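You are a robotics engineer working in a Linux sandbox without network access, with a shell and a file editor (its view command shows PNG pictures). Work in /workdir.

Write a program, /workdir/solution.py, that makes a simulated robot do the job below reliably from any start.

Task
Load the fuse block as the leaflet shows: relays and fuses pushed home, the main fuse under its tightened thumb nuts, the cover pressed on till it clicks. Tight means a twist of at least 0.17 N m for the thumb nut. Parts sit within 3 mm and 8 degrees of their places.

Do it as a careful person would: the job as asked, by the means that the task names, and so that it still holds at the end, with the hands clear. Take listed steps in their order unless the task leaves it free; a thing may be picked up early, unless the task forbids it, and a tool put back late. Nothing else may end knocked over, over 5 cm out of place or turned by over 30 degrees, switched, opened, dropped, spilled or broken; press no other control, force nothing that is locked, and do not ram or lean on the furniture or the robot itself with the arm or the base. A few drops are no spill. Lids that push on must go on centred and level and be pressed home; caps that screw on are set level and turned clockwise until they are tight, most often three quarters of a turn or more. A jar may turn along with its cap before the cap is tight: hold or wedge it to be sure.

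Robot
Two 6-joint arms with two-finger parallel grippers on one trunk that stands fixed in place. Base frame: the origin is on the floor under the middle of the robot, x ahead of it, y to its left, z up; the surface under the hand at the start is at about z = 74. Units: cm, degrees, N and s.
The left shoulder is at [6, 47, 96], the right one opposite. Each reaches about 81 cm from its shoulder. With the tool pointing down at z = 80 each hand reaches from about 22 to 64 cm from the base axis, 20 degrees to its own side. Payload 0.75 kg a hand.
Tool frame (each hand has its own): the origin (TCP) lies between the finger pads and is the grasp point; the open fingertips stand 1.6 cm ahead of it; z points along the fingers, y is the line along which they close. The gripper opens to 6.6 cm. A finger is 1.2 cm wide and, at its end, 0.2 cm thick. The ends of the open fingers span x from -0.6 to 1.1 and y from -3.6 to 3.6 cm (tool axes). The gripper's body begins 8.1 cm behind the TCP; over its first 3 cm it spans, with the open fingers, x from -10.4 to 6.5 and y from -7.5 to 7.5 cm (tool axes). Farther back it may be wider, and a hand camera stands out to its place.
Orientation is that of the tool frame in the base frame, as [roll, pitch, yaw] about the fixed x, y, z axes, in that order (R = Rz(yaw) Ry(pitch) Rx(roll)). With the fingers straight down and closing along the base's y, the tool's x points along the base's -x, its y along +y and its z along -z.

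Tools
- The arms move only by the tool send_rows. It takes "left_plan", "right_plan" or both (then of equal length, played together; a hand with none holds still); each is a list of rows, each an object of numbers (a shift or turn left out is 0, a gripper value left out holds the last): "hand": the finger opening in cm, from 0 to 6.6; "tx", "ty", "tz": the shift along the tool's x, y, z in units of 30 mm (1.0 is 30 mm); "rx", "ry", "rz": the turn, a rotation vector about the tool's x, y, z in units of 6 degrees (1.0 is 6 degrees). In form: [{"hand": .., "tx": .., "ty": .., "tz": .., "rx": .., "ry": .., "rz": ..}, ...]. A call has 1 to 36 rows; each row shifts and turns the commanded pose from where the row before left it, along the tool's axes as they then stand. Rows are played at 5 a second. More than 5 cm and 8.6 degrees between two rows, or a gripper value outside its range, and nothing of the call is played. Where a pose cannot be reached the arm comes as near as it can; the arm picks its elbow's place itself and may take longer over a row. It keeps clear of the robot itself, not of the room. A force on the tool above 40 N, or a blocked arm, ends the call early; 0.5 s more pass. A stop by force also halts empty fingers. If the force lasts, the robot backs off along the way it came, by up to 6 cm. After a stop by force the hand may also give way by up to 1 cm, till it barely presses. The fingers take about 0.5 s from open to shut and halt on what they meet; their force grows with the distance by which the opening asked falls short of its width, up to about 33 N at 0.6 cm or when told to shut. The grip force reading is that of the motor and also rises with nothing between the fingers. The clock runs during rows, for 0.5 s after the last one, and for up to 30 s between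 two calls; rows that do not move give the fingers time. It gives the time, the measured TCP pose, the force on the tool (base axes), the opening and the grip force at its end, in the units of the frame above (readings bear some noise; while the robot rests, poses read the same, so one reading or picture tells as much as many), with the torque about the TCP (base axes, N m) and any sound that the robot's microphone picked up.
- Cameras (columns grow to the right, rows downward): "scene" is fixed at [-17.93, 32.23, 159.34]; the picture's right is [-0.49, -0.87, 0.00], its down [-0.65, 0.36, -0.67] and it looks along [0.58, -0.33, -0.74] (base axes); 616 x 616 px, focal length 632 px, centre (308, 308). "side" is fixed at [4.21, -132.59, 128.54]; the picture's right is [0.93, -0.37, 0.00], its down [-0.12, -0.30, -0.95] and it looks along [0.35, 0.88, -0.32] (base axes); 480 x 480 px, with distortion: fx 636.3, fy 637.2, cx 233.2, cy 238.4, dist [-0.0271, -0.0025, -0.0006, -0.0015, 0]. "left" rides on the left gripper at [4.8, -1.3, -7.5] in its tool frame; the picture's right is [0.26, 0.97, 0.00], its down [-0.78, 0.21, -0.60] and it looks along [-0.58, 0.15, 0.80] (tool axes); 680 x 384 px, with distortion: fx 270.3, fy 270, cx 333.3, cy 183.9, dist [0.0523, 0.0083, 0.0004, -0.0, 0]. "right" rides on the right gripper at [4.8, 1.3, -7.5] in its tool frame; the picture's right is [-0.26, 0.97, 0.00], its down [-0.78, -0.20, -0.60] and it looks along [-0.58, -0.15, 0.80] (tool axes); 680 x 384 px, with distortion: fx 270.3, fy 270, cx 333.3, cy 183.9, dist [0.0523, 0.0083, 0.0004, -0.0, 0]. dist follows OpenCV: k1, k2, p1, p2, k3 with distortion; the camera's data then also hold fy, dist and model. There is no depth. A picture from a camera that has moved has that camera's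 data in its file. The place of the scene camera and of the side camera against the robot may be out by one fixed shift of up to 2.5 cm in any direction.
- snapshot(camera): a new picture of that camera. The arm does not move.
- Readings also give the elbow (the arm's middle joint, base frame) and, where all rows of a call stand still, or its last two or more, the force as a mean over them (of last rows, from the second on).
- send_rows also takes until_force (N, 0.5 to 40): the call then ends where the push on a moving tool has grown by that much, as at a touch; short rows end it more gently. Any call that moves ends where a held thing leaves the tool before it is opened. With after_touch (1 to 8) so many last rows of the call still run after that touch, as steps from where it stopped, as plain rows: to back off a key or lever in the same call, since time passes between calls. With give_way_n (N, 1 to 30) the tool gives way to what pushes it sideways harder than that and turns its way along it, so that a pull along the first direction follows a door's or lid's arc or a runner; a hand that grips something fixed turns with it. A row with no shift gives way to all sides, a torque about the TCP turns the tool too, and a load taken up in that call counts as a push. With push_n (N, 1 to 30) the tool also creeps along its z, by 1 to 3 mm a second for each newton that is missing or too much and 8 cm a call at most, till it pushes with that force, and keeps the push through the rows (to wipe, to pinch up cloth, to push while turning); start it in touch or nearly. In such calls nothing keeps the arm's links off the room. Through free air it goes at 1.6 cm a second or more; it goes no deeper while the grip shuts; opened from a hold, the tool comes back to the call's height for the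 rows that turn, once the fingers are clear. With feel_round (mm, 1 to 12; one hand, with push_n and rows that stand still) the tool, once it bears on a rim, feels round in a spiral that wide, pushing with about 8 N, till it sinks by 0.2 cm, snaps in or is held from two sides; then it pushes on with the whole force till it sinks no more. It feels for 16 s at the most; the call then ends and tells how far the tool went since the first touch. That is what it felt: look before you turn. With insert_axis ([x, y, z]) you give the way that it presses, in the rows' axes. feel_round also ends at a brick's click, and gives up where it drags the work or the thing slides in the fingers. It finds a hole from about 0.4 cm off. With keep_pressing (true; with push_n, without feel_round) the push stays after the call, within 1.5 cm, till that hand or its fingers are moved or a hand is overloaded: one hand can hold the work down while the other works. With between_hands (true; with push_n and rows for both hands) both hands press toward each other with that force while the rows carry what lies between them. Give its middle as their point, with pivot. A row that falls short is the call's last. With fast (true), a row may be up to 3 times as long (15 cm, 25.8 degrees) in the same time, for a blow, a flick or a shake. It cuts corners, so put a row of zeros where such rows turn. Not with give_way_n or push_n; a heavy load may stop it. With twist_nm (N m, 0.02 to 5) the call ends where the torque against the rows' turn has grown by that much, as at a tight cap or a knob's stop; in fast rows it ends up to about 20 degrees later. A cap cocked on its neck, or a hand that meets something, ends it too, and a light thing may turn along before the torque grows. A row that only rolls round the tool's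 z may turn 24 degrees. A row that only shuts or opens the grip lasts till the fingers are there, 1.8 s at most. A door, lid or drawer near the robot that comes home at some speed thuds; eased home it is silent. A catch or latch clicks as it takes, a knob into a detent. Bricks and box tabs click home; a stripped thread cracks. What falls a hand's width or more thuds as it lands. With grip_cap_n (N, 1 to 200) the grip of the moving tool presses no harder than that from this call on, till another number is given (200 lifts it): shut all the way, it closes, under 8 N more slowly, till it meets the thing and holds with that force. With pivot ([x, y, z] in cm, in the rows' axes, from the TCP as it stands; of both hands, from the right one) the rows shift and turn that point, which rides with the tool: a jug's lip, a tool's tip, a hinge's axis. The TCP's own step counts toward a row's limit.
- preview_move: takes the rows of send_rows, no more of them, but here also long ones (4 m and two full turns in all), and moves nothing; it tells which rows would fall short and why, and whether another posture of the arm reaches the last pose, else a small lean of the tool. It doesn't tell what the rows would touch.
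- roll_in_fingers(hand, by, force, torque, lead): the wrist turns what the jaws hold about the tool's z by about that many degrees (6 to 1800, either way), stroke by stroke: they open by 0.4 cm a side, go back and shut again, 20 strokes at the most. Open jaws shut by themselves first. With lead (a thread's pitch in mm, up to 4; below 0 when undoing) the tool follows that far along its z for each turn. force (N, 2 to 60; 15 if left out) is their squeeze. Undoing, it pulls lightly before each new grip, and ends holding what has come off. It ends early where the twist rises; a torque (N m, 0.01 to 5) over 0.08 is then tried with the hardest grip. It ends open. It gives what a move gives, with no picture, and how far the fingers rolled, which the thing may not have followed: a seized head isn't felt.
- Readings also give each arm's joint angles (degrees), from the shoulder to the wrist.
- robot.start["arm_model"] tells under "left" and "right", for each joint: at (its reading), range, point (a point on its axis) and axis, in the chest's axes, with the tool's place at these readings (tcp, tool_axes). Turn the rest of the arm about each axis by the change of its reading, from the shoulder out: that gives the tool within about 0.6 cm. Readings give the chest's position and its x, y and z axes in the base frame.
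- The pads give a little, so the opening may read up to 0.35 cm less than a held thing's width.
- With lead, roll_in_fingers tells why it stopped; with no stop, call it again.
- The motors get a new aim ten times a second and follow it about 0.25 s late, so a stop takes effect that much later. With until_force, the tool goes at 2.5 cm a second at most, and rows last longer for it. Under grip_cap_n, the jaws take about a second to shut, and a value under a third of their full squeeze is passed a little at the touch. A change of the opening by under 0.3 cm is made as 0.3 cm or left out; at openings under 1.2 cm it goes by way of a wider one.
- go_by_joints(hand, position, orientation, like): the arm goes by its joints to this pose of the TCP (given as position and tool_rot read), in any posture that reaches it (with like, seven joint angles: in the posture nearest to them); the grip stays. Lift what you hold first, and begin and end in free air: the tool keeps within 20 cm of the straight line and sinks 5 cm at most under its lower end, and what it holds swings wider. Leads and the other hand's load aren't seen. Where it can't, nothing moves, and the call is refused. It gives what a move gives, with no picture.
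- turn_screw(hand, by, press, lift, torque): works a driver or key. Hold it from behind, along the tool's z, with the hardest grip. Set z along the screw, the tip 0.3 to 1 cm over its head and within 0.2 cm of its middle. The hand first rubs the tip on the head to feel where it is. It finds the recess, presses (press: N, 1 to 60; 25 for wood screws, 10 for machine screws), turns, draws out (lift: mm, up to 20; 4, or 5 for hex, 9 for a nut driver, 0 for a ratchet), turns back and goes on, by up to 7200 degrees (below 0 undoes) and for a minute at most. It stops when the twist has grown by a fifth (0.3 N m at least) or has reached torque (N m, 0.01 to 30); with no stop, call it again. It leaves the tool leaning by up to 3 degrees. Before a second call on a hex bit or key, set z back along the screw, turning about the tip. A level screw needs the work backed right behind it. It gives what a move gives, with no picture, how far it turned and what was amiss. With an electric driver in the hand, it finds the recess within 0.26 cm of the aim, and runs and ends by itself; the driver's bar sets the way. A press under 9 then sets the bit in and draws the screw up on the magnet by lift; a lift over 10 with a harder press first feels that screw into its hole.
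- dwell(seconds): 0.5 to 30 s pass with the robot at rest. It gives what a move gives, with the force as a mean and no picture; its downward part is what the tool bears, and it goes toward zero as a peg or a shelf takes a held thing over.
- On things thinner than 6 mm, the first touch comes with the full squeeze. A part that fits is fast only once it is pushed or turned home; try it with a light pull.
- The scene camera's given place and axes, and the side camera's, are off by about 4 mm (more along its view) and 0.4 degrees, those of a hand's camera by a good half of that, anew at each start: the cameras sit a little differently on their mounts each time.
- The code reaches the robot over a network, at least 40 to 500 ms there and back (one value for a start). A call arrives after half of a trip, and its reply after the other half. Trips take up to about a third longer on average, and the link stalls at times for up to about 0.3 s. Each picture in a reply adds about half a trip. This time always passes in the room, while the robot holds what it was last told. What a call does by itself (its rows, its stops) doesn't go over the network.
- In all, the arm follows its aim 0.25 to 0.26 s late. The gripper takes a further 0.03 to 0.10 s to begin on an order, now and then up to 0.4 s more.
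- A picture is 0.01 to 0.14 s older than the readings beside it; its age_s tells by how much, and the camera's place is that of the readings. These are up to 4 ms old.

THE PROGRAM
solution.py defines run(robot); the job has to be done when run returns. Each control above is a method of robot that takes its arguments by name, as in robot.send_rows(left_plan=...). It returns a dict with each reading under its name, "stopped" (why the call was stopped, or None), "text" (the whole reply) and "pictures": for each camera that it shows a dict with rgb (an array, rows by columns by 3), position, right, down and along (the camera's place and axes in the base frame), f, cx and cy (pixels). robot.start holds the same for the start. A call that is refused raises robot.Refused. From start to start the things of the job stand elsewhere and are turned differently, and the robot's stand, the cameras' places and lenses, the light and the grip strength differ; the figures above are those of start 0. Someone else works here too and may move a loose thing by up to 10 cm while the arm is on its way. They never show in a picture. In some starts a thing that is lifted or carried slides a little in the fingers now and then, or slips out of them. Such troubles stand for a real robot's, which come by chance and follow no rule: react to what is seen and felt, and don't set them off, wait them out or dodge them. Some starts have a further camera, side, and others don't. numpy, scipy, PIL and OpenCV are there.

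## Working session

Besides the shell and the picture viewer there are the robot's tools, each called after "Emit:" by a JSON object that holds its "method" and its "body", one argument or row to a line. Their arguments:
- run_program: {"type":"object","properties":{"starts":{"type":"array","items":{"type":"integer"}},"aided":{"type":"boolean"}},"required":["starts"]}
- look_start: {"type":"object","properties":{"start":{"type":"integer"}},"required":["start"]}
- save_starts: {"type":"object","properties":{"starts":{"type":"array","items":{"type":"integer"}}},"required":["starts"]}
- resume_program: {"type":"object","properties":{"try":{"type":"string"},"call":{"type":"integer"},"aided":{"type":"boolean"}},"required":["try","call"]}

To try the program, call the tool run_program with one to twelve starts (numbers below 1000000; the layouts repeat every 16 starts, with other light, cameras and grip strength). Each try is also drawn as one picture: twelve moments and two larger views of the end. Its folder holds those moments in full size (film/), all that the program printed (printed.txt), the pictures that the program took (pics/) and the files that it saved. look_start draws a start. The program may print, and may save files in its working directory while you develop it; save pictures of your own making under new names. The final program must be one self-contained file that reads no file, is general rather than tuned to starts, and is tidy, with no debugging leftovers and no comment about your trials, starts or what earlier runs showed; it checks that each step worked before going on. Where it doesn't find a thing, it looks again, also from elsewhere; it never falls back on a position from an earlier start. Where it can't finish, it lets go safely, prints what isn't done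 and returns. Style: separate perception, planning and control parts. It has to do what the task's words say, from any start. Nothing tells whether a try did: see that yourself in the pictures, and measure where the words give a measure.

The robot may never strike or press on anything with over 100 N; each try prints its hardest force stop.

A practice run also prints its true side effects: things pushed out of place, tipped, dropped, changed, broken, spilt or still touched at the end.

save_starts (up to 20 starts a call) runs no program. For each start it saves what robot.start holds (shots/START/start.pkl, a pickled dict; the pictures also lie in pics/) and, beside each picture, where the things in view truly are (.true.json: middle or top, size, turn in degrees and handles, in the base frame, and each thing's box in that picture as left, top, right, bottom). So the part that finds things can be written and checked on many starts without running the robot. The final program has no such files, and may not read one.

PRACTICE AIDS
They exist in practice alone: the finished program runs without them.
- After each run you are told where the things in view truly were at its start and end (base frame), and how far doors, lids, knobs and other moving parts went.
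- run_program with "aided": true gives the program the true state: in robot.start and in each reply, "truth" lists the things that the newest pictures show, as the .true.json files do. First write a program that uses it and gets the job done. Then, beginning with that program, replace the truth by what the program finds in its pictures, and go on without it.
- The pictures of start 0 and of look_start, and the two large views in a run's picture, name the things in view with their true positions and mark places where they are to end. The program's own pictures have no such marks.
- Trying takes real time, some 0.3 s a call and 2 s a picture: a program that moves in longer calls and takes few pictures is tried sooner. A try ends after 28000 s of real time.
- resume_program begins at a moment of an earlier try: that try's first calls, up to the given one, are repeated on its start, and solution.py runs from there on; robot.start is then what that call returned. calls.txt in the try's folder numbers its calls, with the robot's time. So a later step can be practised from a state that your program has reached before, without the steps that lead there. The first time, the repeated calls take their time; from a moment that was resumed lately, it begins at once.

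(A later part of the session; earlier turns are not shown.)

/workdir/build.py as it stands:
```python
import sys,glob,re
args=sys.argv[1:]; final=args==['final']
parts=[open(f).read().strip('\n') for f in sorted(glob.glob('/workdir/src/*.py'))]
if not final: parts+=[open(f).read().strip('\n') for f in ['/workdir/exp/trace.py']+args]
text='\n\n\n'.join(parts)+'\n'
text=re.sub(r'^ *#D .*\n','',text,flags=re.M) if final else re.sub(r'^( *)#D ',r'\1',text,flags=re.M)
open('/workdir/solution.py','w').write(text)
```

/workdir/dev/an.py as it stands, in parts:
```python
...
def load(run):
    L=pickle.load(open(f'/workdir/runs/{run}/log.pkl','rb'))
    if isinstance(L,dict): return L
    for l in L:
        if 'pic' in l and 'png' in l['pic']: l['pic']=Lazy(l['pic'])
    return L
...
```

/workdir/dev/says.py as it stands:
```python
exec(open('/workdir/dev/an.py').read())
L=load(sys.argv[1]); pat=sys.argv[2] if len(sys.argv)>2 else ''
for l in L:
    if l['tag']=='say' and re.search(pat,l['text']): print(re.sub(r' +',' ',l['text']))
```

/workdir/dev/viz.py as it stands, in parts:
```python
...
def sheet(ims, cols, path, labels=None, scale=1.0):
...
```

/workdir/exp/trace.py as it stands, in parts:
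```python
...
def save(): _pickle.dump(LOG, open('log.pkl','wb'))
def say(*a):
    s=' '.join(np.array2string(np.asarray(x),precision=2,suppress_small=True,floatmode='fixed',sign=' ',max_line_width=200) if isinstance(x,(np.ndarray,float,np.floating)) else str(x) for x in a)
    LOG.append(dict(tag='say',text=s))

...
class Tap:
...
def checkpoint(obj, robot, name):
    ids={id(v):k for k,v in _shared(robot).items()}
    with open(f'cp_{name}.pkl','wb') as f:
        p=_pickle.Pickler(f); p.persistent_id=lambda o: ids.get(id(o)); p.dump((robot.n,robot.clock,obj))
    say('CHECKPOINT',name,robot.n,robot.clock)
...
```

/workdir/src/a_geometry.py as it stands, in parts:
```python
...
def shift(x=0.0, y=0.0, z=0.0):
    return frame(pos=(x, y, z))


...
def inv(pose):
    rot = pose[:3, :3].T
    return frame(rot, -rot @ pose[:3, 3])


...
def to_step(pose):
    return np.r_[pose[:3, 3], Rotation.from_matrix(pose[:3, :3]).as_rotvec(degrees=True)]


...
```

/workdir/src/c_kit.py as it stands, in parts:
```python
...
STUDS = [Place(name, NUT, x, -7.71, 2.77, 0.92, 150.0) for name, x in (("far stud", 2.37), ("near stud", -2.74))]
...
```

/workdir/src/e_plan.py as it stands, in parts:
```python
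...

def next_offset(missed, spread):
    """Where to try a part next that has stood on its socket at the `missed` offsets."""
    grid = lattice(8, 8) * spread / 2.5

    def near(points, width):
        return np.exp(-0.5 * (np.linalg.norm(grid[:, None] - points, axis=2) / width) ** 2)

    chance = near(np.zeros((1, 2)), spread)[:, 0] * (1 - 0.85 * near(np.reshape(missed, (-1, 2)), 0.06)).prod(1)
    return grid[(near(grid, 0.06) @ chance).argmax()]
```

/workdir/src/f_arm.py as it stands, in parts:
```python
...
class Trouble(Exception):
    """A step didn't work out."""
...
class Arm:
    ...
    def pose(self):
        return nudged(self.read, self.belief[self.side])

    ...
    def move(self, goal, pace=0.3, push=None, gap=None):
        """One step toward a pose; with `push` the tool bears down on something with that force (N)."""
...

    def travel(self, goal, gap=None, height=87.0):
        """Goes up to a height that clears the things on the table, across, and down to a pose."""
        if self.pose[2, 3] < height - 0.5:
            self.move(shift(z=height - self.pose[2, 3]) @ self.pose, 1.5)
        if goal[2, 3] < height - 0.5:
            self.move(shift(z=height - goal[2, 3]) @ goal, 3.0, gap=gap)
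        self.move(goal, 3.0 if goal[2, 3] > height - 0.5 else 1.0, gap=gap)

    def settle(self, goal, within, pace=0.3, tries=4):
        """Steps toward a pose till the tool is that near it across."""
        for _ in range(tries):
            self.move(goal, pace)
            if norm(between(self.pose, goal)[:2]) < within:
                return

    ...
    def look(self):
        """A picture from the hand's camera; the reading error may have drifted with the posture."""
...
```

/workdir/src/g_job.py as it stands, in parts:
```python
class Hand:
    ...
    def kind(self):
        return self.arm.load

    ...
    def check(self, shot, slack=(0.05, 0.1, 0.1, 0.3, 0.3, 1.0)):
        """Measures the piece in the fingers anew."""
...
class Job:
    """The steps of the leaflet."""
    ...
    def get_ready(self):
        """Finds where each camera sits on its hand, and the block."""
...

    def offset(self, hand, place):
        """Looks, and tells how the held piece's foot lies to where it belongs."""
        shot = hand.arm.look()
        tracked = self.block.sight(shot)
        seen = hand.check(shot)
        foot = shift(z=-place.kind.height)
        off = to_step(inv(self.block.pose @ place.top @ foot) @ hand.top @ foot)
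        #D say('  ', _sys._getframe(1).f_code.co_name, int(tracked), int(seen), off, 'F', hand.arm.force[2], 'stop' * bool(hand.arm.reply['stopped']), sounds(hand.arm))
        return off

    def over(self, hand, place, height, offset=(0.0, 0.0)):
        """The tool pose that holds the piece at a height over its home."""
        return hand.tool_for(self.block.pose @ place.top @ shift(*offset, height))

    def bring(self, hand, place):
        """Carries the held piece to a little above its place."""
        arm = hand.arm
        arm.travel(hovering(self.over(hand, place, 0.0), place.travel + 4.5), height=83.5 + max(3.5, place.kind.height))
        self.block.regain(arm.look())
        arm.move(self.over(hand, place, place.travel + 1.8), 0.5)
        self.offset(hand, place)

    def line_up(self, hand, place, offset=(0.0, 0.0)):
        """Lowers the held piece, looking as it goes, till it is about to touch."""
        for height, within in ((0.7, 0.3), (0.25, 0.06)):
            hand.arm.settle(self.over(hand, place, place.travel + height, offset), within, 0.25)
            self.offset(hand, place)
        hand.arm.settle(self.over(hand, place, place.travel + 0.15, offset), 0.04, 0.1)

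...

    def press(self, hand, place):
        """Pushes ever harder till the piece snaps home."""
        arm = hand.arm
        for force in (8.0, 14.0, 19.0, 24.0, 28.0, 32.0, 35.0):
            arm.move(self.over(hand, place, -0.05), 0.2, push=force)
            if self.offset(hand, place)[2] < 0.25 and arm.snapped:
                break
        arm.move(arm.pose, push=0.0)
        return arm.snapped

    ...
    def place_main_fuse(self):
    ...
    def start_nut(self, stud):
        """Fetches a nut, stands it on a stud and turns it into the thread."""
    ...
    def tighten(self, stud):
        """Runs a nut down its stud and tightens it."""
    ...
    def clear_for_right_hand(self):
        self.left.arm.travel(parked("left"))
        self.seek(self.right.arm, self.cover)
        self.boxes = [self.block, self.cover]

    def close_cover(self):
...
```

```bash
cd /workdir && python3 - <<'EOF'
def sub(f,a,b):
    s=open(f).read(); assert s.count(a)==1,(f,a,s.count(a)); open(f,'w').write(s.replace(a,b))
g='src/g_job.py'
sub(g,'''        seen = hand.check(shot)
        foot = shift(z=-place.kind.height)
        off = to_step(inv(self.block.pose @ place.top @ foot) @ hand.top @ foot)
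''','''        seen = hand.check(shot)
        off = self.reckon(hand, place)
''')
sub(g,'''    def offset(self, hand, place):
        """Looks, and tells how the held piece's foot lies to where it belongs."""
''','''    def reckon(self, hand, place):
        """How the held piece's foot lies to where it belongs."""
        foot = shift(z=-place.kind.height)
        return to_step(inv(self.block.pose @ place.top @ foot) @ hand.top @ foot)

    def offset(self, hand, place):
        """The same after a fresh look."""
''')
s=open(g).read()
a=s.index('    def line_up('); b=s.index('    def press(')
s=s[:a]+'''    def line_up(self, hand, place, offset):
        """Lowers the held piece, looking as it goes, till it is about to touch."""
        for height, within in ((0.8, 0.3), (0.35, 0.12)):
            hand.arm.settle(self.over(hand, place, place.travel + height, offset), within, 0.25)
            self.offset(hand, place)
        hand.arm.settle(self.over(hand, place, place.travel + 0.2, offset), 0.06, 0.1, tries=3)

    def rub(self, hand, place, middle, phase):
        """Bears lightly on the place and slides the piece to and fro on it till it starts to sink."""
        arm, lag = hand.arm, np.zeros(2)
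        for wanted in middle + star(phase):
            arm.move(self.over(hand, place, place.travel - 0.4, wanted + lag), 0.1, push=1.0)
            off = self.reckon(hand, place)
            #D say('     rub', wanted, off, arm.force[2])
            if off[2] < place.travel - 0.14:
                return off[:2]
            lag += 0.4 * (wanted - off[:2])
        return None

    def enter(self, hand, place, push=4.0):
        """Sets the held piece into its place."""
        arm = hand.arm
        self.bring(hand, place)
        arm.snapped = False
        for phase, middle in enumerate(START_POINTS):
            self.line_up(hand, place, middle)
            caught = self.rub(hand, place, middle, phase)
            if caught is not None:
                arm.move(self.over(hand, place, place.travel - 0.6, caught), 0.1, push=push)
                if self.offset(hand, place)[2] < place.travel - 0.25:
                    return
            arm.move(shift(z=0.6) @ arm.pose, 0.3, push=0.0)
        raise Trouble(f"the {place.kind.name} doesn't go into {place.name}")

'''+s[b:]
open(g,'w').write(s)
p='src/e_plan.py'; s=open(p).read()
s=s[:s.index('def next_offset')]+'''START_POINTS = np.array([(0, 0), (0, 0.12), (0, -0.12), (0, 0), (0, 0.25), (0, -0.25), (0.15, 0), (-0.15, 0)])


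def star(phase):
    """The middle, then the ends of strokes that cross it in ever new directions."""
    angles = np.radians(70.0 * phase + 144.0 * np.arange(5))
    return np.vstack([(0.0, 0.0), 0.28 * np.c_[-np.cos(angles), np.sin(angles)]])
'''
open(p,'w').write(s)
f='src/f_arm.py'
sub(f,'''    def travel(self, goal, gap=None, height=87.0):
        """Goes up to a height that clears the things on the table, across, and down to a pose."""
        if self.pose[2, 3] < height - 0.5:
            self.move(shift(z=height - self.pose[2, 3]) @ self.pose, 1.5)
        if goal[2, 3] < height - 0.5:
            self.move(shift(z=height - goal[2, 3]) @ goal, 3.0, gap=gap)
        self.move(goal, 3.0 if goal[2, 3] > height - 0.5 else 1.0, gap=gap)
''','''    def go(self, goal, pace, gap=None):
        """A move through free air. Near full stretch the joints' friction alone can read as a blow and stop it."""
        if not any(self.move(goal, pace * share, gap=gap) for share in (1.0, 0.4, 0.3)):
            raise Trouble(f"something stops the {self.side} arm")

    def lift(self, by, pace):
        self.go(shift(z=by) @ self.pose, pace)

    def travel(self, goal, gap=None, height=87.0):
        """Goes up to a height that clears the things on the table, across, and down to a pose."""
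        if self.pose[2, 3] < height - 0.5:
            self.lift(height - self.pose[2, 3], 1.5)
        if goal[2, 3] < height - 0.5:
            self.go(shift(z=height - goal[2, 3]) @ goal, 3.0, gap)
        self.go(goal, 3.0 if goal[2, 3] > height - 0.5 else 1.0, gap)
''')
s=open(g).read()
import re
s=re.sub(r'arm\.move\(shift\(z=([\d.]+)\) @ arm\.pose, ([\d.]+)\)',r'arm.lift(\1, \2)',s)
open(g,'w').write(s)
EOF
grep -n "lift(" src/g_job.py
cat > exp/mix.py <<'EOF'
def right_part(j,robot):
    j.clear_for_right_hand()
    j.place_main_fuse(); checkpoint(j,robot,'fuse')
    for k,stud in enumerate(STUDS):
        j.start_nut(stud); checkpoint(j,robot,f'start{k}')
        j.tighten(stud); checkpoint(j,robot,f'tight{k}')
    j.close_cover()
def go(robot):
    import os; print(os.getcwd())
    j=Job(robot); j.get_ready()
    right_part(j,robot)
def run(robot):
    try: go(Tap(robot))
    except Trouble as t: print('TROUBLE',t); say('TROUBLE',t)
    finally: save()
EOF
python3 build.py exp/mix.py
```

```text
105:        arm.lift(2.5, 0.4)
106:        arm.lift(4.0, 1.5)
184:        arm.lift(2.5, 0.4)
185:        arm.lift(2.5, 1.0)
296:        arm.lift(4.0, 0.6)
```

Emit:
{"method": "run_program", "body": {
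  "starts": [0,4,12],
  "aided": true
}}

```text
start 0: the program ran to its end; ended at 1097 s after 636 calls; force stops 0; side effects: none; picture: runs/030_start0/film.png
truly, at the start (base frame, cm): main fuse middle [53.6, -22.5, 74.7], turned -109.0 degrees; large relay middle [47.0, 34.6, 76.5], turned 91.0 degrees; large relay middle [47.0, 40.1, 76.5], turned 91.0 degrees; large relay middle [47.1, 29.1, 76.5], turned 91.0 degrees; small relay middle [47.1, 23.6, 76.5], turned 91.0 degrees; small relay middle [41.4, 18.0, 76.5], turned 91.0 degrees; small relay middle [41.3, 23.5, 76.5], turned 91.0 degrees; small relay middle [47.2, 18.1, 76.5], turned 91.0 degrees; maxi fuse middle [36.5, 29.0, 76.2], turned 91.0 degrees; maxi fuse middle [41.2, 34.5, 76.2], turned 91.0 degrees; maxi fuse middle [36.4, 40.0, 76.2], turned 91.0 degrees; maxi fuse middle [36.6, 18.0, 76.2], turned 91.0 degrees; maxi fuse middle [36.4, 34.5, 76.2], turned 91.0 degrees; maxi fuse middle [41.2, 40.0, 76.2], turned 91.0 degrees; maxi fuse middle [36.5, 23.5, 76.2], turned 91.0 degrees; maxi fuse middle [41.3, 29.0, 76.2], turned 91.0 degrees
truly, at the end (base frame, cm): main fuse middle [47.7, -11.5, 79.8], turned -91.0 degrees; large relay middle [47.0, 34.6, 76.5], turned 91.0 degrees; large relay middle [47.0, 40.1, 76.5], turned 91.0 degrees; large relay middle [47.1, 29.1, 76.5], turned 91.0 degrees; small relay middle [47.1, 23.6, 76.5], turned 91.0 degrees; small relay middle [41.4, 18.0, 76.5], turned 91.0 degrees; small relay middle [41.3, 23.5, 76.5], turned 91.0 degrees; small relay middle [47.2, 18.1, 76.5], turned 91.0 degrees; maxi fuse middle [36.5, 29.0, 76.2], turned 91.0 degrees; maxi fuse middle [41.2, 34.5, 76.2], turned 91.0 degrees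; maxi fuse middle [36.4, 40.0, 76.2], turned 91.0 degrees; maxi fuse middle [36.6, 18.0, 76.2], turned 91.0 degrees; maxi fuse middle [36.4, 34.5, 76.2], turned 91.0 degrees; maxi fuse middle [41.2, 40.0, 76.2], turned 91.0 degrees; maxi fuse middle [36.5, 23.5, 76.2], turned 91.0 degrees; maxi fuse middle [41.3, 29.0, 76.2], turned 91.0 degrees
/workdir/runs/030_start0

start 4: the program ran to its end; ended at 773 s after 414 calls; force stops 0; side effects: none; picture: runs/030_start4/film.png
truly, at the start (base frame, cm): main fuse middle [48.2, -24.9, 74.7], turned -63.0 degrees; large relay middle [55.8, 31.8, 76.5], turned 81.0 degrees; large relay middle [56.7, 37.2, 76.5], turned 81.0 degrees; large relay middle [54.9, 26.4, 76.5], turned 81.0 degrees; small relay middle [54.1, 20.9, 76.5], turned 81.0 degrees; small relay middle [47.5, 16.4, 76.5], turned 81.0 degrees; small relay middle [48.3, 21.8, 76.5], turned 81.0 degrees; small relay middle [53.2, 15.5, 76.5], turned 81.0 degrees; maxi fuse middle [44.5, 28.0, 76.2], turned 81.0 degrees; maxi fuse middle [50.1, 32.7, 76.2], turned 81.0 degrees; maxi fuse middle [46.2, 38.9, 76.2], turned 81.0 degrees; maxi fuse middle [42.7, 17.2, 76.2], turned 81.0 degrees; maxi fuse middle [45.3, 33.5, 76.2], turned 81.0 degrees; maxi fuse middle [51.0, 38.1, 76.2], turned 81.0 degrees; maxi fuse middle [43.6, 22.6, 76.2], turned 81.0 degrees; maxi fuse middle [49.2, 27.3, 76.2], turned 81.0 degrees
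truly, at the end (base frame, cm): main fuse middle [47.6, -11.4, 79.8], turned -91.0 degrees; large relay middle [55.8, 31.8, 76.5], turned 81.0 degrees; large relay middle [56.7, 37.2, 76.5], turned 81.0 degrees; large relay middle [54.9, 26.4, 76.5], turned 81.0 degrees; small relay middle [54.1, 20.9, 76.5], turned 81.0 degrees; small relay middle [47.5, 16.4, 76.5], turned 81.0 degrees; small relay middle [48.3, 21.8, 76.5], turned 81.0 degrees; small relay middle [53.2, 15.5, 76.5], turned 81.0 degrees; maxi fuse middle [44.5, 28.0, 76.2], turned 81.0 degrees; maxi fuse middle [50.1, 32.7, 76.2], turned 81.0 degrees; maxi fuse middle [46.2, 38.9, 76.2], turned 81.0 degrees; maxi fuse middle [42.7, 17.2, 76.2], turned 81.0 degrees; maxi fuse middle [45.3, 33.5, 76.2], turned 81.0 degrees; maxi fuse middle [51.0, 38.1, 76.2], turned 81.0 degrees; maxi fuse middle [43.6, 22.6, 76.2], turned 81.0 degrees; maxi fuse middle [49.2, 27.3, 76.2], turned 81.0 degrees
/workdir/runs/030_start4
TROUBLE the thumb nut has slipped out of the fingers

start 12: the program ran to its end; ended at 64 s after 32 calls; force stops 0; side effects: wj main fuse is still touched; picture: runs/030_start12/film.png
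truly, at the start (base frame, cm): main fuse middle [41.2, -20.8, 74.7], turned -94.0 degrees; large relay middle [45.9, 38.3, 76.5], turned 114.0 degrees; large relay middle [43.7, 43.3, 76.5], turned 114.0 degrees; large relay middle [48.1, 33.3, 76.5], turned 114.0 degrees; small relay middle [50.3, 28.2, 76.5], turned 114.0 degrees; small relay middle [47.3, 20.9, 76.5], turned 114.0 degrees; small relay middle [45.0, 25.9, 76.5], turned 114.0 degrees; small relay middle [52.6, 23.2, 76.5], turned 114.0 degrees; maxi fuse middle [38.4, 29.0, 76.2], turned 114.0 degrees; maxi fuse middle [40.6, 35.9, 76.2], turned 114.0 degrees; maxi fuse middle [34.0, 39.0, 76.2], turned 114.0 degrees; maxi fuse middle [42.9, 18.9, 76.2], turned 114.0 degrees; maxi fuse middle [36.2, 34.0, 76.2], turned 114.0 degrees; maxi fuse middle [38.4, 41.0, 76.2], turned 114.0 degrees; maxi fuse middle [40.6, 23.9, 76.2], turned 114.0 degrees; maxi fuse middle [42.8, 30.9, 76.2], turned 114.0 degrees
truly, at the end (base frame, cm): main fuse middle [41.2, -20.8, 81.4], turned -94.0 degrees; large relay middle [45.9, 38.3, 76.5], turned 114.0 degrees; large relay middle [43.7, 43.3, 76.5], turned 114.0 degrees; large relay middle [48.1, 33.3, 76.5], turned 114.0 degrees; small relay middle [50.3, 28.2, 76.5], turned 114.0 degrees; small relay middle [47.3, 20.9, 76.5], turned 114.0 degrees; small relay middle [45.0, 25.9, 76.5], turned 114.0 degrees; small relay middle [52.6, 23.2, 76.5], turned 114.0 degrees; maxi fuse middle [38.4, 29.0, 76.2], turned 114.0 degrees; maxi fuse middle [40.6, 35.9, 76.2], turned 114.0 degrees; maxi fuse middle [34.0, 39.0, 76.2], turned 114.0 degrees; maxi fuse middle [42.9, 18.9, 76.2], turned 114.0 degrees; maxi fuse middle [36.2, 34.0, 76.2], turned 114.0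 degrees; maxi fuse middle [38.4, 41.0, 76.2], turned 114.0 degrees; maxi fuse middle [40.6, 23.9, 76.2], turned 114.0 degrees; maxi fuse middle [42.8, 30.9, 76.2], turned 114.0 degrees
/workdir/runs/030_start12
TROUBLE the main fuse isn't in the hand
```

```bash
cd /workdir; python3 dev/says.py 030_start0 | cut -c1-150 | tail -150
```

```text
rises [ 10.47 16.30 12.95 18.20 11.85 17.81] [ 0.03 0.07 0.08]
mount right [ 4.66 1.36 -7.43] 1
rises [ 9.56 17.74 12.88 19.27 10.69 18.93] [-0.11 0.29 -0.17]
mount left [ 4.79 -1.00 -7.64] 1
found block [47.45 -3.85 -3.07] from [ 46.00 3.00 92.00]
found cover [ 48.25 -46.34 -30.47] from [ 44.00 -32.00 96.00]
lost main fuse
found main fuse [ 53.20 -22.15 69.23] from [ 44.00 -32.00 96.00]
 block from the pick False [-0.37 0.12 0.59 0.60 -2.65 0.04]
take main fuse gap 1.80 off [-0.04 0.07 -0.01 -0.02 0.20 -0.03] lean 0.00
 bring 1 1 [-0.07 -0.12 3.11 -0.16 -0.09 0.04] F 2.30 
 line_up 1 1 [-0.09 -0.04 2.12 0.09 0.00 0.12] F 4.30 
 line_up 1 1 [-0.10 -0.05 1.28 0.22 0.30 -0.43] F 3.10 
 rub [ 0.00 0.00] [ 0.02 -0.00 0.68 -0.00 0.11 0.06] 3.60
 enter 1 1 [-0.09 -0.02 0.14 0.17 0.45 -0.33] F 4.50 
 place_main_fuse 1 1 [-0.07 -0.02 -0.07 -0.02 -0.01 0.10] F -3.80 
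 inspect MAIN 1 None
CHECKPOINT fuse 52 90.20
found thumb nut [ 43.32 -26.61 0.61] from [ 44.00 -32.00 96.00]
 block from the pick False [-0.56 0.08 0.70 2.80 -1.23 0.66]
take thumb nut gap 2.36 off [-0.03 0.18 0.30 -0.31 0.30 0.35] lean 0.00
 bring 1 1 [-0.08 0.13 2.51 0.17 -0.01 0.29] F 0.20 
 line_up 1 1 [-0.03 0.22 1.41 0.63 -0.18 0.05] F 3.80 
 line_up 1 1 [-0.06 0.10 1.05 0.15 0.08 -0.07] F -5.50 
 rub [ 0.00 0.00] [-0.02 0.04 0.69 -0.05 0.08 -0.17] 6.10
 enter 1 1 [-0.00 -0.02 0.64 -0.27 0.19 -0.15] F 11.90 
 engage [ 0.07 0.07 0.03 0.05 0.08 0.03 0.09 0.06] 2.33
CHECKPOINT start0 93 159.20
 inspect far stud 1 [ 0.02 -0.04 0.56 -0.01 0.01 -0.00]
 stroke 2.35 [-0.08 0.06 0.02] gap 2.29 [ 0.08 -0.02 0.04] lag [ 0.20 0.30 0.40] 
 inspect far stud 1 [ 0.01 -0.04 0.52 -0.00 0.01 -0.00]
 stroke 2.35 [ 0.00 -0.06 0.10] gap 2.33 [ 0.02 0.08 0.06] lag [ 0.30 0.30 0.20] 
 inspect far stud 1 [ 0.01 -0.03 0.48 -0.00 0.01 -0.00]
 stroke 2.35 [-0.06 0.00 -0.04] gap 2.29 [ 0.02 0.03 0.06] lag [ 0.20 0.40 0.30] 
 inspect far stud 1 [ 0.01 -0.05 0.44 -0.00 0.02 0.00]
 stroke 2.35 [-0.17 -0.05 -0.05] gap 2.29 [ 0.10 0.07 0.07] lag [ 0.40 0.30 0.40] 
 inspect far stud 1 [ 0.01 -0.03 0.41 -0.01 0.01 -0.00]
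 stroke 2.35 [ 0.09 -0.04 0.07] gap 2.33 [ 0.08 0.03 0.03] lag [ 0.30 0.20 0.20] 
 inspect far stud 1 [ 0.02 0.01 0.41 0.00 0.02 0.00]
 stroke 2.35 [ 0.02 0.08 0.11] gap 2.29 [ 0.07 0.07 0.07] lag [ 0.50 0.40 0.50] 
 inspect far stud 1 [ 0.01 -0.04 0.30 -0.00 0.02 -0.00]
 stroke 2.35 [-0.02 -0.01 -0.12] gap 2.29 [ 0.01 0.05 0.02] lag [ 0.10 0.10 -0.10] 
 inspect far stud 1 [ 0.02 -0.01 0.30 0.00 0.02 0.00]
 stroke 2.35 [ 0.01 0.05 -0.17] gap 2.29 [ 0.05 0.06 0.07] lag [ 0.20 0.40 0.10] 
 inspect far stud 1 [ 0.01 -0.04 0.23 -0.00 0.02 -0.00]
 stroke 2.35 [-0.03 -0.09 0.01] gap 2.29 [ 0.08 0.01 0.01] lag [ 0.30 0.20 0.20] 
 inspect far stud 1 [ 0.02 -0.03 0.19 0.00 0.02 -0.00]
 stroke 2.35 [ 0.02 -0.03 -0.08] gap 2.33 [ 0.00 0.02 0.10 0.06 0.04 0.01 0.03 0.01] lag [ 0.30 -0.00 0.20 0.30 0.10 0.00 -0.10 0.20] 
 inspect far stud 1 [ 0.02 -0.04 0.16 -0.00 0.02 -0.00]
 stroke 2.35 [ 0.11 0.03 0.07] gap 2.33 [ 0.04 0.06 0.10 0.06 0.10 0.09 0.06 0.05] lag [ 0.20 0.10 -0.00 0.20 0.20 0.20 0.00 0.10] 
 inspect far stud 1 [ 0.01 -0.04 0.10 -0.00 0.02 -0.00]
 stroke 2.35 [-0.01 -0.02 0.03] gap 2.29 [ 0.01 0.02 0.03 0.05 0.08 0.08 0.04 0.08] lag [ 0.10 0.30 0.30 0.20 0.10 0.20 0.30 0.40] 
 inspect far stud 1 [ 0.01 -0.04 0.06 -0.00 0.01 -0.00]
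 stroke 2.35 [ 0.04 -0.00 -0.06] gap 2.33 [ 0.07 0.01 0.01 0.03 0.07 0.07 0.06 0.07] lag [ 0.30 0.10 0.10 0.40 0.40 0.30 -0.10 0.30] 
 inspect far stud 1 [ 0.02 -0.03 0.04 -0.00 0.03 -0.00]
 stroke 2.35 [ 0.07 -0.02 0.07] gap 2.33 [ 0.01 0.05 0.06 -0.01 0.06 -0.01 0.06 0.01] lag [-0.10 0.20 0.40 0.10 0.20 0.10 0.30 -0.00] 
 inspect far stud 1 [ 0.01 -0.03 0.01 -0.00 0.01 -0.00]
 stroke 2.35 [ 0.11 0.03 0.12] gap 2.33 [ 0.03 0.04 0.04 0.08 0.08 0.06 0.06 0.05] lag [ 0.20 0.30 0.20 -0.10 0.20 -0.10 0.30 0.10] 
 stroke 1.75 [ 0.01 -0.02 0.03] gap 2.36 [ 0.07 0.03 0.09 0.07 0.06 0.07 0.06 0.04 0.06 0.10] lag [ 0.50 0.60 0.20 0.50 0.40 0.50 0.70 0.20 0.40 0.40]
 stroke 1.75 [-0.03 0.02 -0.04] gap 2.29 [ 0.05 0.09 0.07 0.07 0.03 0.07 0.06 0.07 0.04 0.08] lag [ 0.40 0.20 0.30 0.40 0.10 0.30 0.30 -0.00 0.10 -0.0
 stroke 1.75 [-0.05 0.01 -0.06] gap 2.36 [ 0.04 0.06 0.06 0.03 0.08 0.07 0.07 0.07 0.09 0.12] lag [ 0.40 0.60 0.40 0.50 0.40 0.50 0.50 0.50 0.30 0.30]
 stroke 1.75 [ 0.09 -0.05 0.09] gap 2.36 [ 0.07 0.05 0.04 0.09 0.02 0.03 0.04 0.06 0.08 -0.01] lag [ 0.50 0.30 0.20 0.40 0.50 0.50 0.40 0.60 0.50 0.20
 stroke 1.75 [ 0.11 0.12 0.08] gap 2.33 [ 0.03 0.08 0.09 0.08 0.07 0.08 0.04 0.03 0.11 -0.02] lag [ 0.50 0.60 0.40 0.40 0.40 0.50 0.50 0.60 0.50 0.50]
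 stroke 1.75 [ 0.11 -0.01 0.09] gap 2.33 [ 0.07 0.04 0.00 0.03 0.06 0.13 0.04 0.14 0.10 0.17] lag [ 0.20 0.20 0.20 0.00 0.20 0.20 0.30 0.60 1.00 1.20]
 stroke 1.75 [-0.00 0.02 0.12] gap 2.29 [ 0.28 0.22 0.20 0.28 0.32] lag [ 1.70 1.40 1.30 1.70 2.00] 
 inspect far stud 1 [-0.01 -0.02 -0.15 0.00 0.01 -0.00]
CHECKPOINT tight0 336 583.90
found thumb nut [ 32.66 -20.91 -0.42] from [ 44.00 -32.00 96.00]
 block from the pick True [-0.68 0.55 -0.06 2.47 -0.94 0.74]
take thumb nut gap 2.36 off [-0.02 0.04 -0.17 -0.10 -0.19 -0.74] lean 0.00
 bring 1 1 [-0.23 0.09 2.30 0.74 0.05 -0.10] F 1.40 
 line_up 1 1 [-0.09 -0.13 1.83 -0.21 -0.13 -0.20] F -4.00 
 line_up 1 1 [ 0.01 -0.07 1.31 -0.31 0.03 0.10] F -3.20 
 rub [ 0.00 0.00] [ 0.01 0.19 0.84 -0.00 0.02 -0.30] 11.00
 rub [-0.28 0.00] [-0.02 0.14 0.75 0.49 -0.17 0.10] 9.50
 enter 1 1 [ 0.02 -0.02 0.72 -0.14 0.08 -0.00] F 3.00 
 line_up 1 1 [-0.07 -0.13 1.86 -0.40 0.40 0.02] F -4.40 
 line_up 1 1 [ 0.09 0.15 1.19 -0.15 -0.31 0.25] F 4.00 
 rub [ 0.00 0.12] [-0.02 0.14 0.79 0.05 0.29 0.05] 7.20
 rub [-0.10 0.38] [ 0.00 0.15 0.77 -0.65 0.29 0.15] -3.80
 enter 1 1 [ 0.01 -0.03 0.72 -0.26 0.15 0.09] F 8.40 
 line_up 1 1 [ 0.08 -0.09 1.55 -0.13 -0.05 0.07] F -0.80 
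 line_up 1 1 [-0.06 -0.15 1.36 -0.04 -0.01 -0.06] F 0.40 
 rub [ 0.00 -0.12] [-0.03 -0.03 0.68 0.36 0.09 -0.05] 7.30
 enter 1 1 [ 0.01 -0.05 0.65 0.16 0.25 -0.12] F 8.70 
 engage [ 0.08 0.07 0.05 0.08 0.08 0.08 0.05 0.04] 2.29
CHECKPOINT start1 405 697.80
 inspect near stud 1 [ 0.01 -0.03 0.62 -0.01 0.01 0.00]
 stroke 2.35 [ 0.05 -0.08 -0.04] gap 2.33 [ 0.05 0.07 0.07] lag [ 0.50 0.90 0.40] 
 inspect near stud 1 [ 0.01 -0.05 0.56 -0.01 0.01 0.00]
 stroke 2.35 [-0.00 0.14 0.09] gap 2.36 [ 0.10 0.09 0.12] lag [ 0.30 0.60 0.30] 
 inspect near stud 1 [ 0.01 -0.04 0.53 0.00 0.02 -0.00]
 stroke 2.35 [ 0.08 -0.03 0.11] gap 2.33 [ 0.05 0.08 0.05] lag [ 0.20 0.10 -0.10] 
 inspect near stud 1 [ 0.01 -0.03 0.51 -0.00 0.02 -0.00]
 stroke 2.35 [ 0.13 0.01 -0.02] gap 2.33 [ 0.10 0.06 0.06] lag [ 0.30 0.20 -0.10] 
 inspect near stud 1 [ 0.01 -0.04 0.46 0.00 0.02 0.00]
 stroke 2.35 [ 0.11 0.03 -0.12] gap 2.33 [ 0.10 0.09 0.08] lag [ 0.20 0.10 -0.10] 
 inspect near stud 1 [ 0.01 -0.02 0.43 -0.00 0.01 -0.00]
 stroke 2.35 [ 0.11 -0.08 -0.11] gap 2.33 [ 0.10 0.06 0.05] lag [ 0.30 -0.00 0.10] 
 inspect near stud 1 [ 0.01 -0.04 0.37 -0.01 0.00 -0.00]
 stroke 2.35 [ 0.03 0.06 -0.02] gap 2.33 [-0.01 0.03 0.06] lag [-0.20 -0.10 0.10] 
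 inspect near stud 1 [ 0.01 -0.03 0.36 0.01 0.00 -0.00]
 stroke 2.35 [ 0.03 -0.05 -0.03] gap 2.33 [ 0.07 0.11 0.07] lag [-0.30 -0.00 -0.20] 
 inspect near stud 1 [ 0.01 -0.01 0.33 0.00 0.00 -0.00]
 stroke 2.35 [ 0.00 -0.05 -0.06] gap 2.29 [ 0.04 0.07 0.00] lag [-0.30 -0.10 -0.30] 
 inspect near stud 1 [ 0.01 -0.04 0.27 0.00 0.00 -0.00]
 stroke 2.35 [ 0.01 -0.06 -0.06] gap 2.29 [ 0.09 0.09 0.06] lag [-0.20 -0.20 -0.20] 
 inspect near stud 1 [ 0.01 -0.04 0.19 0.00 0.01 -0.00]
 stroke 2.35 [-0.04 -0.14 -0.04] gap 2.29 [ 0.03 0.01 0.06 0.11 0.08 0.08 0.08 0.10] lag [-0.60 -0.30 -0.30 -0.00 -0.40 -0.20 -0.30 -0.20] 
 inspect near stud 1 [ 0.01 -0.02 0.19 -0.00 0.01 -0.00]
 stroke 2.35 [-0.03 -0.09 -0.00] gap 2.29 [ 0.03 0.03 0.03 0.04 0.01 0.04 0.00 0.07] lag [-0.10 -0.20 -0.00 -0.10 -0.30 -0.10 -0.20 -0.00] 
 inspect near stud 1 [ 0.02 -0.02 0.16 0.01 0.01 -0.00]
 stroke 2.35 [-0.06 -0.04 -0.01] gap 2.29 [ 0.00 0.05 0.07 0.10 -0.01 0.00 -0.03 -0.01] lag [-0.50 -0.20 -0.10 -0.20 -0.30 -0.40 -0.40 -0.40] 
 inspect near stud 1 [ 0.00 -0.03 0.10 0.00 0.01 -0.00]
 stroke 2.35 [-0.06 -0.00 -0.04] gap 2.29 [ 0.00 0.04 0.00 0.07 -0.02 0.04 0.06 0.02] lag [-0.30 -0.20 -0.20 0.00 -0.50 -0.30 -0.20 -0.10] 
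 inspect near stud 1 [ 0.01 -0.02 0.08 0.01 0.01 0.00]
 stroke 2.35 [ 0.08 0.03 0.04] gap 2.29 [ 0.05 0.03 -0.01 0.02 0.04 0.04 0.05 0.04] lag [-0.10 -0.20 0.20 -0.50 -0.20 -0.30 -0.10 -0.40] 
 inspect near stud 1 [ 0.01 -0.02 0.04 0.01 0.01 -0.00]
 stroke 2.35 [-0.03 0.15 -0.09] gap 2.29 [ 0.07 0.06 0.08 -0.01 0.08 0.09 0.04 0.07] lag [ 0.00 -0.20 -0.30 -0.30 -0.20 -0.20 -0.30 -0.10] 
 inspect near stud 1 [ 0.02 -0.00 0.02 0.01 0.00 -0.00]
 stroke 2.35 [-0.03 -0.00 -0.05] gap 2.29 [ 0.07 -0.01 0.02 0.11 0.04 0.20] lag [-0.20 -0.00 -0.10 -0.00 0.10 0.80] 
 stroke 1.75 [-0.06 -0.02 -0.23] gap 2.36 [ 0.18 0.28 0.32] lag [ 0.70 1.20 1.50] 
 inspect near stud 1 [-0.04 -0.03 -0.11 0.01 0.02 0.00]
CHECKPOINT tight1 591 1028.90
 block from the pick False [-0.44 0.18 0.06 2.36 -1.02 1.39]
take cover gap 1.33 off [-0.02 0.07 0.11 0.23 -0.35 -0.05] lean 20.00
 bring 1 1 [ 0.25 0.10 2.38 -0.08 0.15 -0.01] F -2.60 
 line_up 1 1 [ 0.05 0.04 1.56 -0.34 0.14 -0.30] F -4.00 
 line_up 1 1 [-0.07 0.03 0.99 -0.16 -0.01 0.00] F -3.90 
 rub [ 0.00 0.00] [ 0.04 0.02 0.21 0.04 -0.01 0.01] 3.40
 enter 1 1 [ 0.10 0.31 -0.04 0.52 -0.19 0.11] F 6.20 
 press 1 0 [ 0.02 0.22 -0.05 0.42 -0.10 0.02] F 3.20 
 press 1 1 [-0.02 0.38 0.02 0.74 -0.09 0.29] F 5.00 
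 press 1 0 [-0.01 0.39 -0.00 0.76 -0.09 0.17] F 13.00 
 press 1 0 [ 0.04 0.43 -0.10 0.68 -0.19 0.14] F 17.20 heard: snap
 snapped True
 inspect block 1 None
```

```bash
cd /workdir && python3 dev/says.py 030_start4 | cut -c1-130 | grep -v -E '^ (inspect far|stroke 2.35)' | tail -50; python3 dev/says.py 030_start12 | cut -c1-150; cat > dev/tail.py <<'EOF'
exec(open('/workdir/dev/an.py').read())
L=load(sys.argv[1]); n=int(sys.argv[2]); e=int(sys.argv[3]) if len(sys.argv)>3 else len(L)
for i,l in list(enumerate(L))[e-n:e]:
    w='/'.join(l.get('where',[])[1:4])
    if l['tag']=='send': print(i,'send',w,l['pose'][:3,3],'gap',l['gap'],'F',np.round(l['force']),l['stopped'] or '',re.findall('heard.*',l['text']))
    elif l['tag']=='say': print(i,re.sub(' +',' ',l['text'])[:140])
    elif l['tag'] in('piece','follow','guess'): print(i,' ',l['tag'],{k:(np.round(v,2) if k in('score','left') else v) for k,v in l.items() if k in('name','good','of','n','step','score')})
    elif l['tag']=='look': print(i,'look',w)
EOF
python3 dev/tail.py 030_start4 22;  python3 dev/tail.py 030_start12 14
```

```text
 bring 1 1 [ 0.12 0.10 2.30 0.36 -0.29 0.19] F 1.10 
 line_up 1 1 [ 0.01 -0.02 1.45 0.17 -0.22 0.04] F 4.20 
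 line_up 1 1 [-0.07 -0.05 1.32 -0.08 -0.02 -0.04] F -2.40 
 rub [ 0.00 0.00] [ 0.05 0.02 0.76 0.21 -0.02 0.07] 10.60
 enter 1 1 [ 0.02 -0.02 0.69 -0.17 0.10 -0.09] F 13.80 
 line_up 1 1 [-0.02 -0.14 1.85 -0.83 0.31 -0.16] F -5.00 
 line_up 1 1 [ 0.01 0.11 1.10 -0.02 0.03 -0.13] F -5.20 
 rub [ 0.00 0.12] [ 0.04 0.01 0.69 -0.03 -0.16 0.17] 4.30
 enter 1 1 [ 0.02 -0.01 0.68 -0.13 -0.04 0.13] F 10.40 
 line_up 1 1 [-0.08 -0.07 1.61 -0.20 0.12 0.16] F -0.80 
 line_up 1 1 [-0.08 -0.12 1.77 -0.18 0.15 0.15] F 2.50 
 rub [ 0.00 -0.12] [ 0.02 -0.02 0.73 0.13 -0.16 -0.14] 10.10
 enter 1 1 [ 0.02 0.00 0.69 -0.14 0.06 -0.15] F 11.90 
 line_up 1 1 [ 0.00 -0.19 2.07 -0.43 0.15 -0.19] F -3.00 
 line_up 1 1 [ 0.01 0.07 1.12 0.18 0.09 -0.10] F -5.90 
 rub [ 0.00 0.00] [ 0.03 0.02 0.71 0.17 -0.00 0.10] 7.50
 enter 1 1 [ 0.02 -0.01 0.67 0.05 -0.10 0.06] F 7.60 
 engage [ 0.05 0.01 0.07 0.01 0.07 0.02 0.00 0.01] 2.30
CHECKPOINT start0 127 232.60
 stroke 1.75 [ 0.06 -0.03 0.11] gap 2.35 [ 0.09 0.04 0.09 0.09 0.04 0.07 0.10 0.06 0.13 0.09] lag [ 0.60 0.80 0.80 0.90 0.80 0.80 
 stroke 1.75 [-0.04 0.05 0.02] gap 2.30 [ 0.06 -0.01 0.13 0.01 0.06 0.09 0.02 0.07 0.05 0.07] lag [ 0.50 0.80 0.80 0.80 0.60 0.70 
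 stroke 1.75 [-0.06 -0.06 -0.09] gap 2.30 [ 0.13 0.07 0.22 0.05 0.23 0.22 0.37] lag [ 1.00 1.10 1.80 1.00 2.00 2.20 2.90] 
CHECKPOINT tight0 333 630.10
found thumb nut [ 33.46 -19.60 0.06] from [ 44.00 -32.00 96.00]
 block from the pick True [ 0.18 -0.08 -0.14 2.02 0.61 -6.29]
take thumb nut gap 2.35 off [-0.01 -0.03 -0.01 -0.05 -0.12 -0.28] lean 0.00
 bring 1 1 [ 0.04 -0.17 2.37 -0.10 0.18 0.16] F -0.30 
 line_up 1 1 [ 0.13 0.07 1.70 0.12 0.07 -0.10] F 3.40 
 line_up 1 1 [ 0.05 -0.05 1.28 0.00 -0.04 -0.02] F 1.20 
 rub [ 0.00 0.00] [-0.02 0.02 0.77 0.10 0.16 0.19] 10.30
 enter 1 1 [ 0.01 -0.01 0.70 -0.09 0.15 0.09] F 14.80 
 line_up 1 1 [-0.08 0.05 1.81 -0.26 0.27 0.19] F -6.10 
 line_up 1 1 [-0.01 0.17 1.28 0.07 0.06 -0.12] F 4.80 
 rub [ 0.00 0.12] [ 0.02 0.04 0.72 -0.24 0.07 0.27] 5.20
 enter 1 1 [ 0.02 0.01 0.75 -0.09 0.19 0.36] F 13.00 
 line_up 1 1 [ 0.03 0.05 0.79 0.27 -0.04 0.46] F -20.60 
 line_up 1 1 [ 0.04 0.05 0.79 0.46 -0.13 -0.09] F -21.90 
 rub [ 0.00 -0.12] [ 0.01 0.01 0.82 0.37 -0.04 -0.39] 2.50
 rub [ 0.21 0.06] [ 0.02 0.02 0.82 0.27 -0.04 -0.40] -8.10
 rub [-0.07 -0.39] [ 0.02 0.01 0.82 0.87 -0.34 -0.39] -1.40
 rub [-0.10 0.14] [ 0.01 0.01 0.82 0.56 -0.14 -0.29] -7.90
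 rub [ 0.24 -0.27] [ 0.02 0.01 0.82 0.87 -0.24 -0.39] -1.60
 rub [-0.28 -0.14] [ 0.01 0.03 0.81 1.16 -0.34 -0.28] 1.30
 line_up 1 1 [ 0.03 0.06 0.79 0.93 -0.36 -0.27] F -14.60 
 line_up 1 1 [ 0.03 0.03 0.74 0.62 -0.21 -0.26] F 3.30 
 rub [ 0.00 0.00] [ 0.02 0.00 0.73 0.01 -0.00 0.03] 5.20
 enter 1 1 [ 0.01 -0.02 0.72 -0.25 0.20 0.10] F 21.60 
 line_up 1 1 [ 0.03 0.01 0.74 -0.22 0.02 0.42] F -16.20 
 line_up 1 1 [ 0.03 0.06 0.82 0.29 0.05 -0.05] F -20.50 
TROUBLE the thumb nut has slipped out of the fingers
rises [ 11.96 13.23 12.52 13.31 11.66 11.88] [-0.17 -0.05 -0.10]
mount right [ 4.72 1.24 -7.58] 1
rises [ 10.76 12.20 11.55 10.04 10.67 9.88] [ 0.39 -0.13 -0.20]
mount left [ 5.04 -1.42 -7.70] 1
found block [47.80 -4.29 -0.43] from [ 46.00 3.00 92.00]
found cover [ 50.71 -46.48 29.93] from [ 44.00 -32.00 96.00]
lost main fuse
found main fuse [ 41.70 -21.93 -94.32] from [ 44.00 -32.00 96.00]
 block from the pick False [ 0.00 -0.22 -0.98 -0.54 -0.28 1.44]
take main fuse gap 1.78 off [-0.01 -0.05 0.09 -0.15 0.11 0.18] lean 0.00
TROUBLE the main fuse isn't in the hand
790 send right_part/start_nut/enter [ 45.35 -11.57  83.20] gap 2.3 F [-1.00  0.00 -9.00]  []
792 send right_part/start_nut/enter [ 45.33 -11.59  83.21] gap 2.3 F [ -2.00  -1.00 -16.00]  []
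794 look right_part/start_nut/enter
795   follow {'name': 'block', 'n': 26, 'good': 26}
796   piece {'name': 'thumb nut', 'good': 39, 'of': 48, 'step': array([-0.01, -0.00,  0.01, -0.08, -0.00,  0.00])}
797  line_up 1 1 [ 0.03 0.01 0.74 -0.22 0.02 0.42] F -16.20 
798 send right_part/start_nut/enter [ 45.36 -11.58  83.21] gap 2.3 F [  5.00   4.00 -16.00]  []
800 send right_part/start_nut/enter [ 45.35 -11.58  83.22] gap 2.3 F [ 19.00  18.00 -16.00]  []
802 send right_part/start_nut/enter [ 45.34 -11.60  83.23] gap 2.3 F [ 24.00  24.00 -17.00]  []
804 send right_part/start_nut/enter [ 45.26 -11.77  83.43] gap 2.3 F [ 12.00  12.00 -20.00]  []
806 look right_part/start_nut/enter
807   follow {'name': 'block', 'n': 26, 'good': 26}
808   piece {'name': 'thumb nut', 'good': 41, 'of': 48, 'step': array([ 0.01, -0.19, -0.14, -0.12,  0.05,  0.00])}
809  line_up 1 1 [ 0.03 0.06 0.82 0.29 0.05 -0.05] F -20.50 
810 send right_part/start_nut/enter [ 45.00 -12.71  84.24] gap 0.0 F [-9.00 -8.00 -1.00] stopped in row 6 (right hand): the held thing left the tool; the commanded pose is now the measured one []
811 TROUBLE the thumb nut has slipped out of the fingers
61 send right_part/place_main_fuse/take [ 41.26 -20.60  75.80] gap 3.49 F [ 2.00  2.00  5.00]  []
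63 look right_part/place_main_fuse/take
64   follow {'name': 'main fuse', 'n': 86, 'good': 83}
65 send right_part/place_main_fuse/take [ 41.22 -20.69  75.77] gap 1.78 F [ 5.00  3.00  5.00]  []
66 look right_part/place_main_fuse/take
67   follow {'name': 'main fuse', 'n': 74, 'good': 70}
68 take main fuse gap 1.78 off [-0.01 -0.05 0.09 -0.15 0.11 0.18] lean 0.00
69 send right_part/place_main_fuse/take [ 41.30 -20.57  78.45] gap 1.78 F [ 6.00  4.00 -7.00]  []
71 send right_part/place_main_fuse/take [ 41.19 -20.69  82.46] gap 1.78 F [ 0.00  1.00 -8.00]  []
73 look right_part/place_main_fuse/take
74 TROUBLE the main fuse isn't in the hand
```

```bash
cd /workdir && python3 dev/says.py 024_start0 | grep -B8 -A3 'engage' | cut -c1-120 | tail -16; cat > dev/t3.py <<'EOF'
exec(open('/workdir/dev/an.py').read())
ims=[]
for r in ('030_start0','030_start4','030_start12'):
    ls=[l for l in load(r) if l['tag']=='look' and 'place_main_fuse' in l['where'] and l['where'][-2] in('take','inspect')]
    for l in (ls[1],ls[-1]): ims.append(l['pic']['rgb'][90:330,220:460])
sheet(ims,3,'/tmp/a.png',None,2.0)
EOF
python3 dev/t3.py
```

```text
CHECKPOINT start0 96 160.60
 inspect far stud 1 [ 0.01 -0.03 0.55 -0.00 0.01 -0.00]
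 stroke 0.55 [ 0.00 0.04 0.59] gap 2.29 [ 0.08 0.07 0.00] lag [ 0.50 0.20 0.30] 
--
 inspect far stud 1 [ 0.00 -0.00 0.04 -0.00 0.00 0.00]
CHECKPOINT tight0 396 677.10
found thumb nut [ 32.82 -21.28 -1.16] from [ 44.00 -32.00 96.00]
take thumb nut gap 2.36 off [-0.03 -0.16 0.08 -0.37 -0.20 0.07] lean 0.00
 bring 1 1 [-0.16 -0.06 1.98 0.19 -0.05 -0.22] F 2.10 
 line_up 1 1 [-0.07 -0.08 1.06 -0.04 0.15 -0.11] F 3.20 
 line_up 1 1 [-0.00 -0.01 0.73 -0.58 0.13 -0.06] F -4.20 
 start_nut 1 1 [-0.01 -0.21 0.93 -0.67 0.17 0.14] F 12.30 
 engage [ 0.08 -0.01 0.05 -0.04 0.07 0.09 0.04 -0.01] 2.29
CHECKPOINT start1 440 749.20
 inspect near stud 1 None
 stroke 0.64 [ 0.08 -0.06 0.46] gap 0.00 [] lag [] 
```

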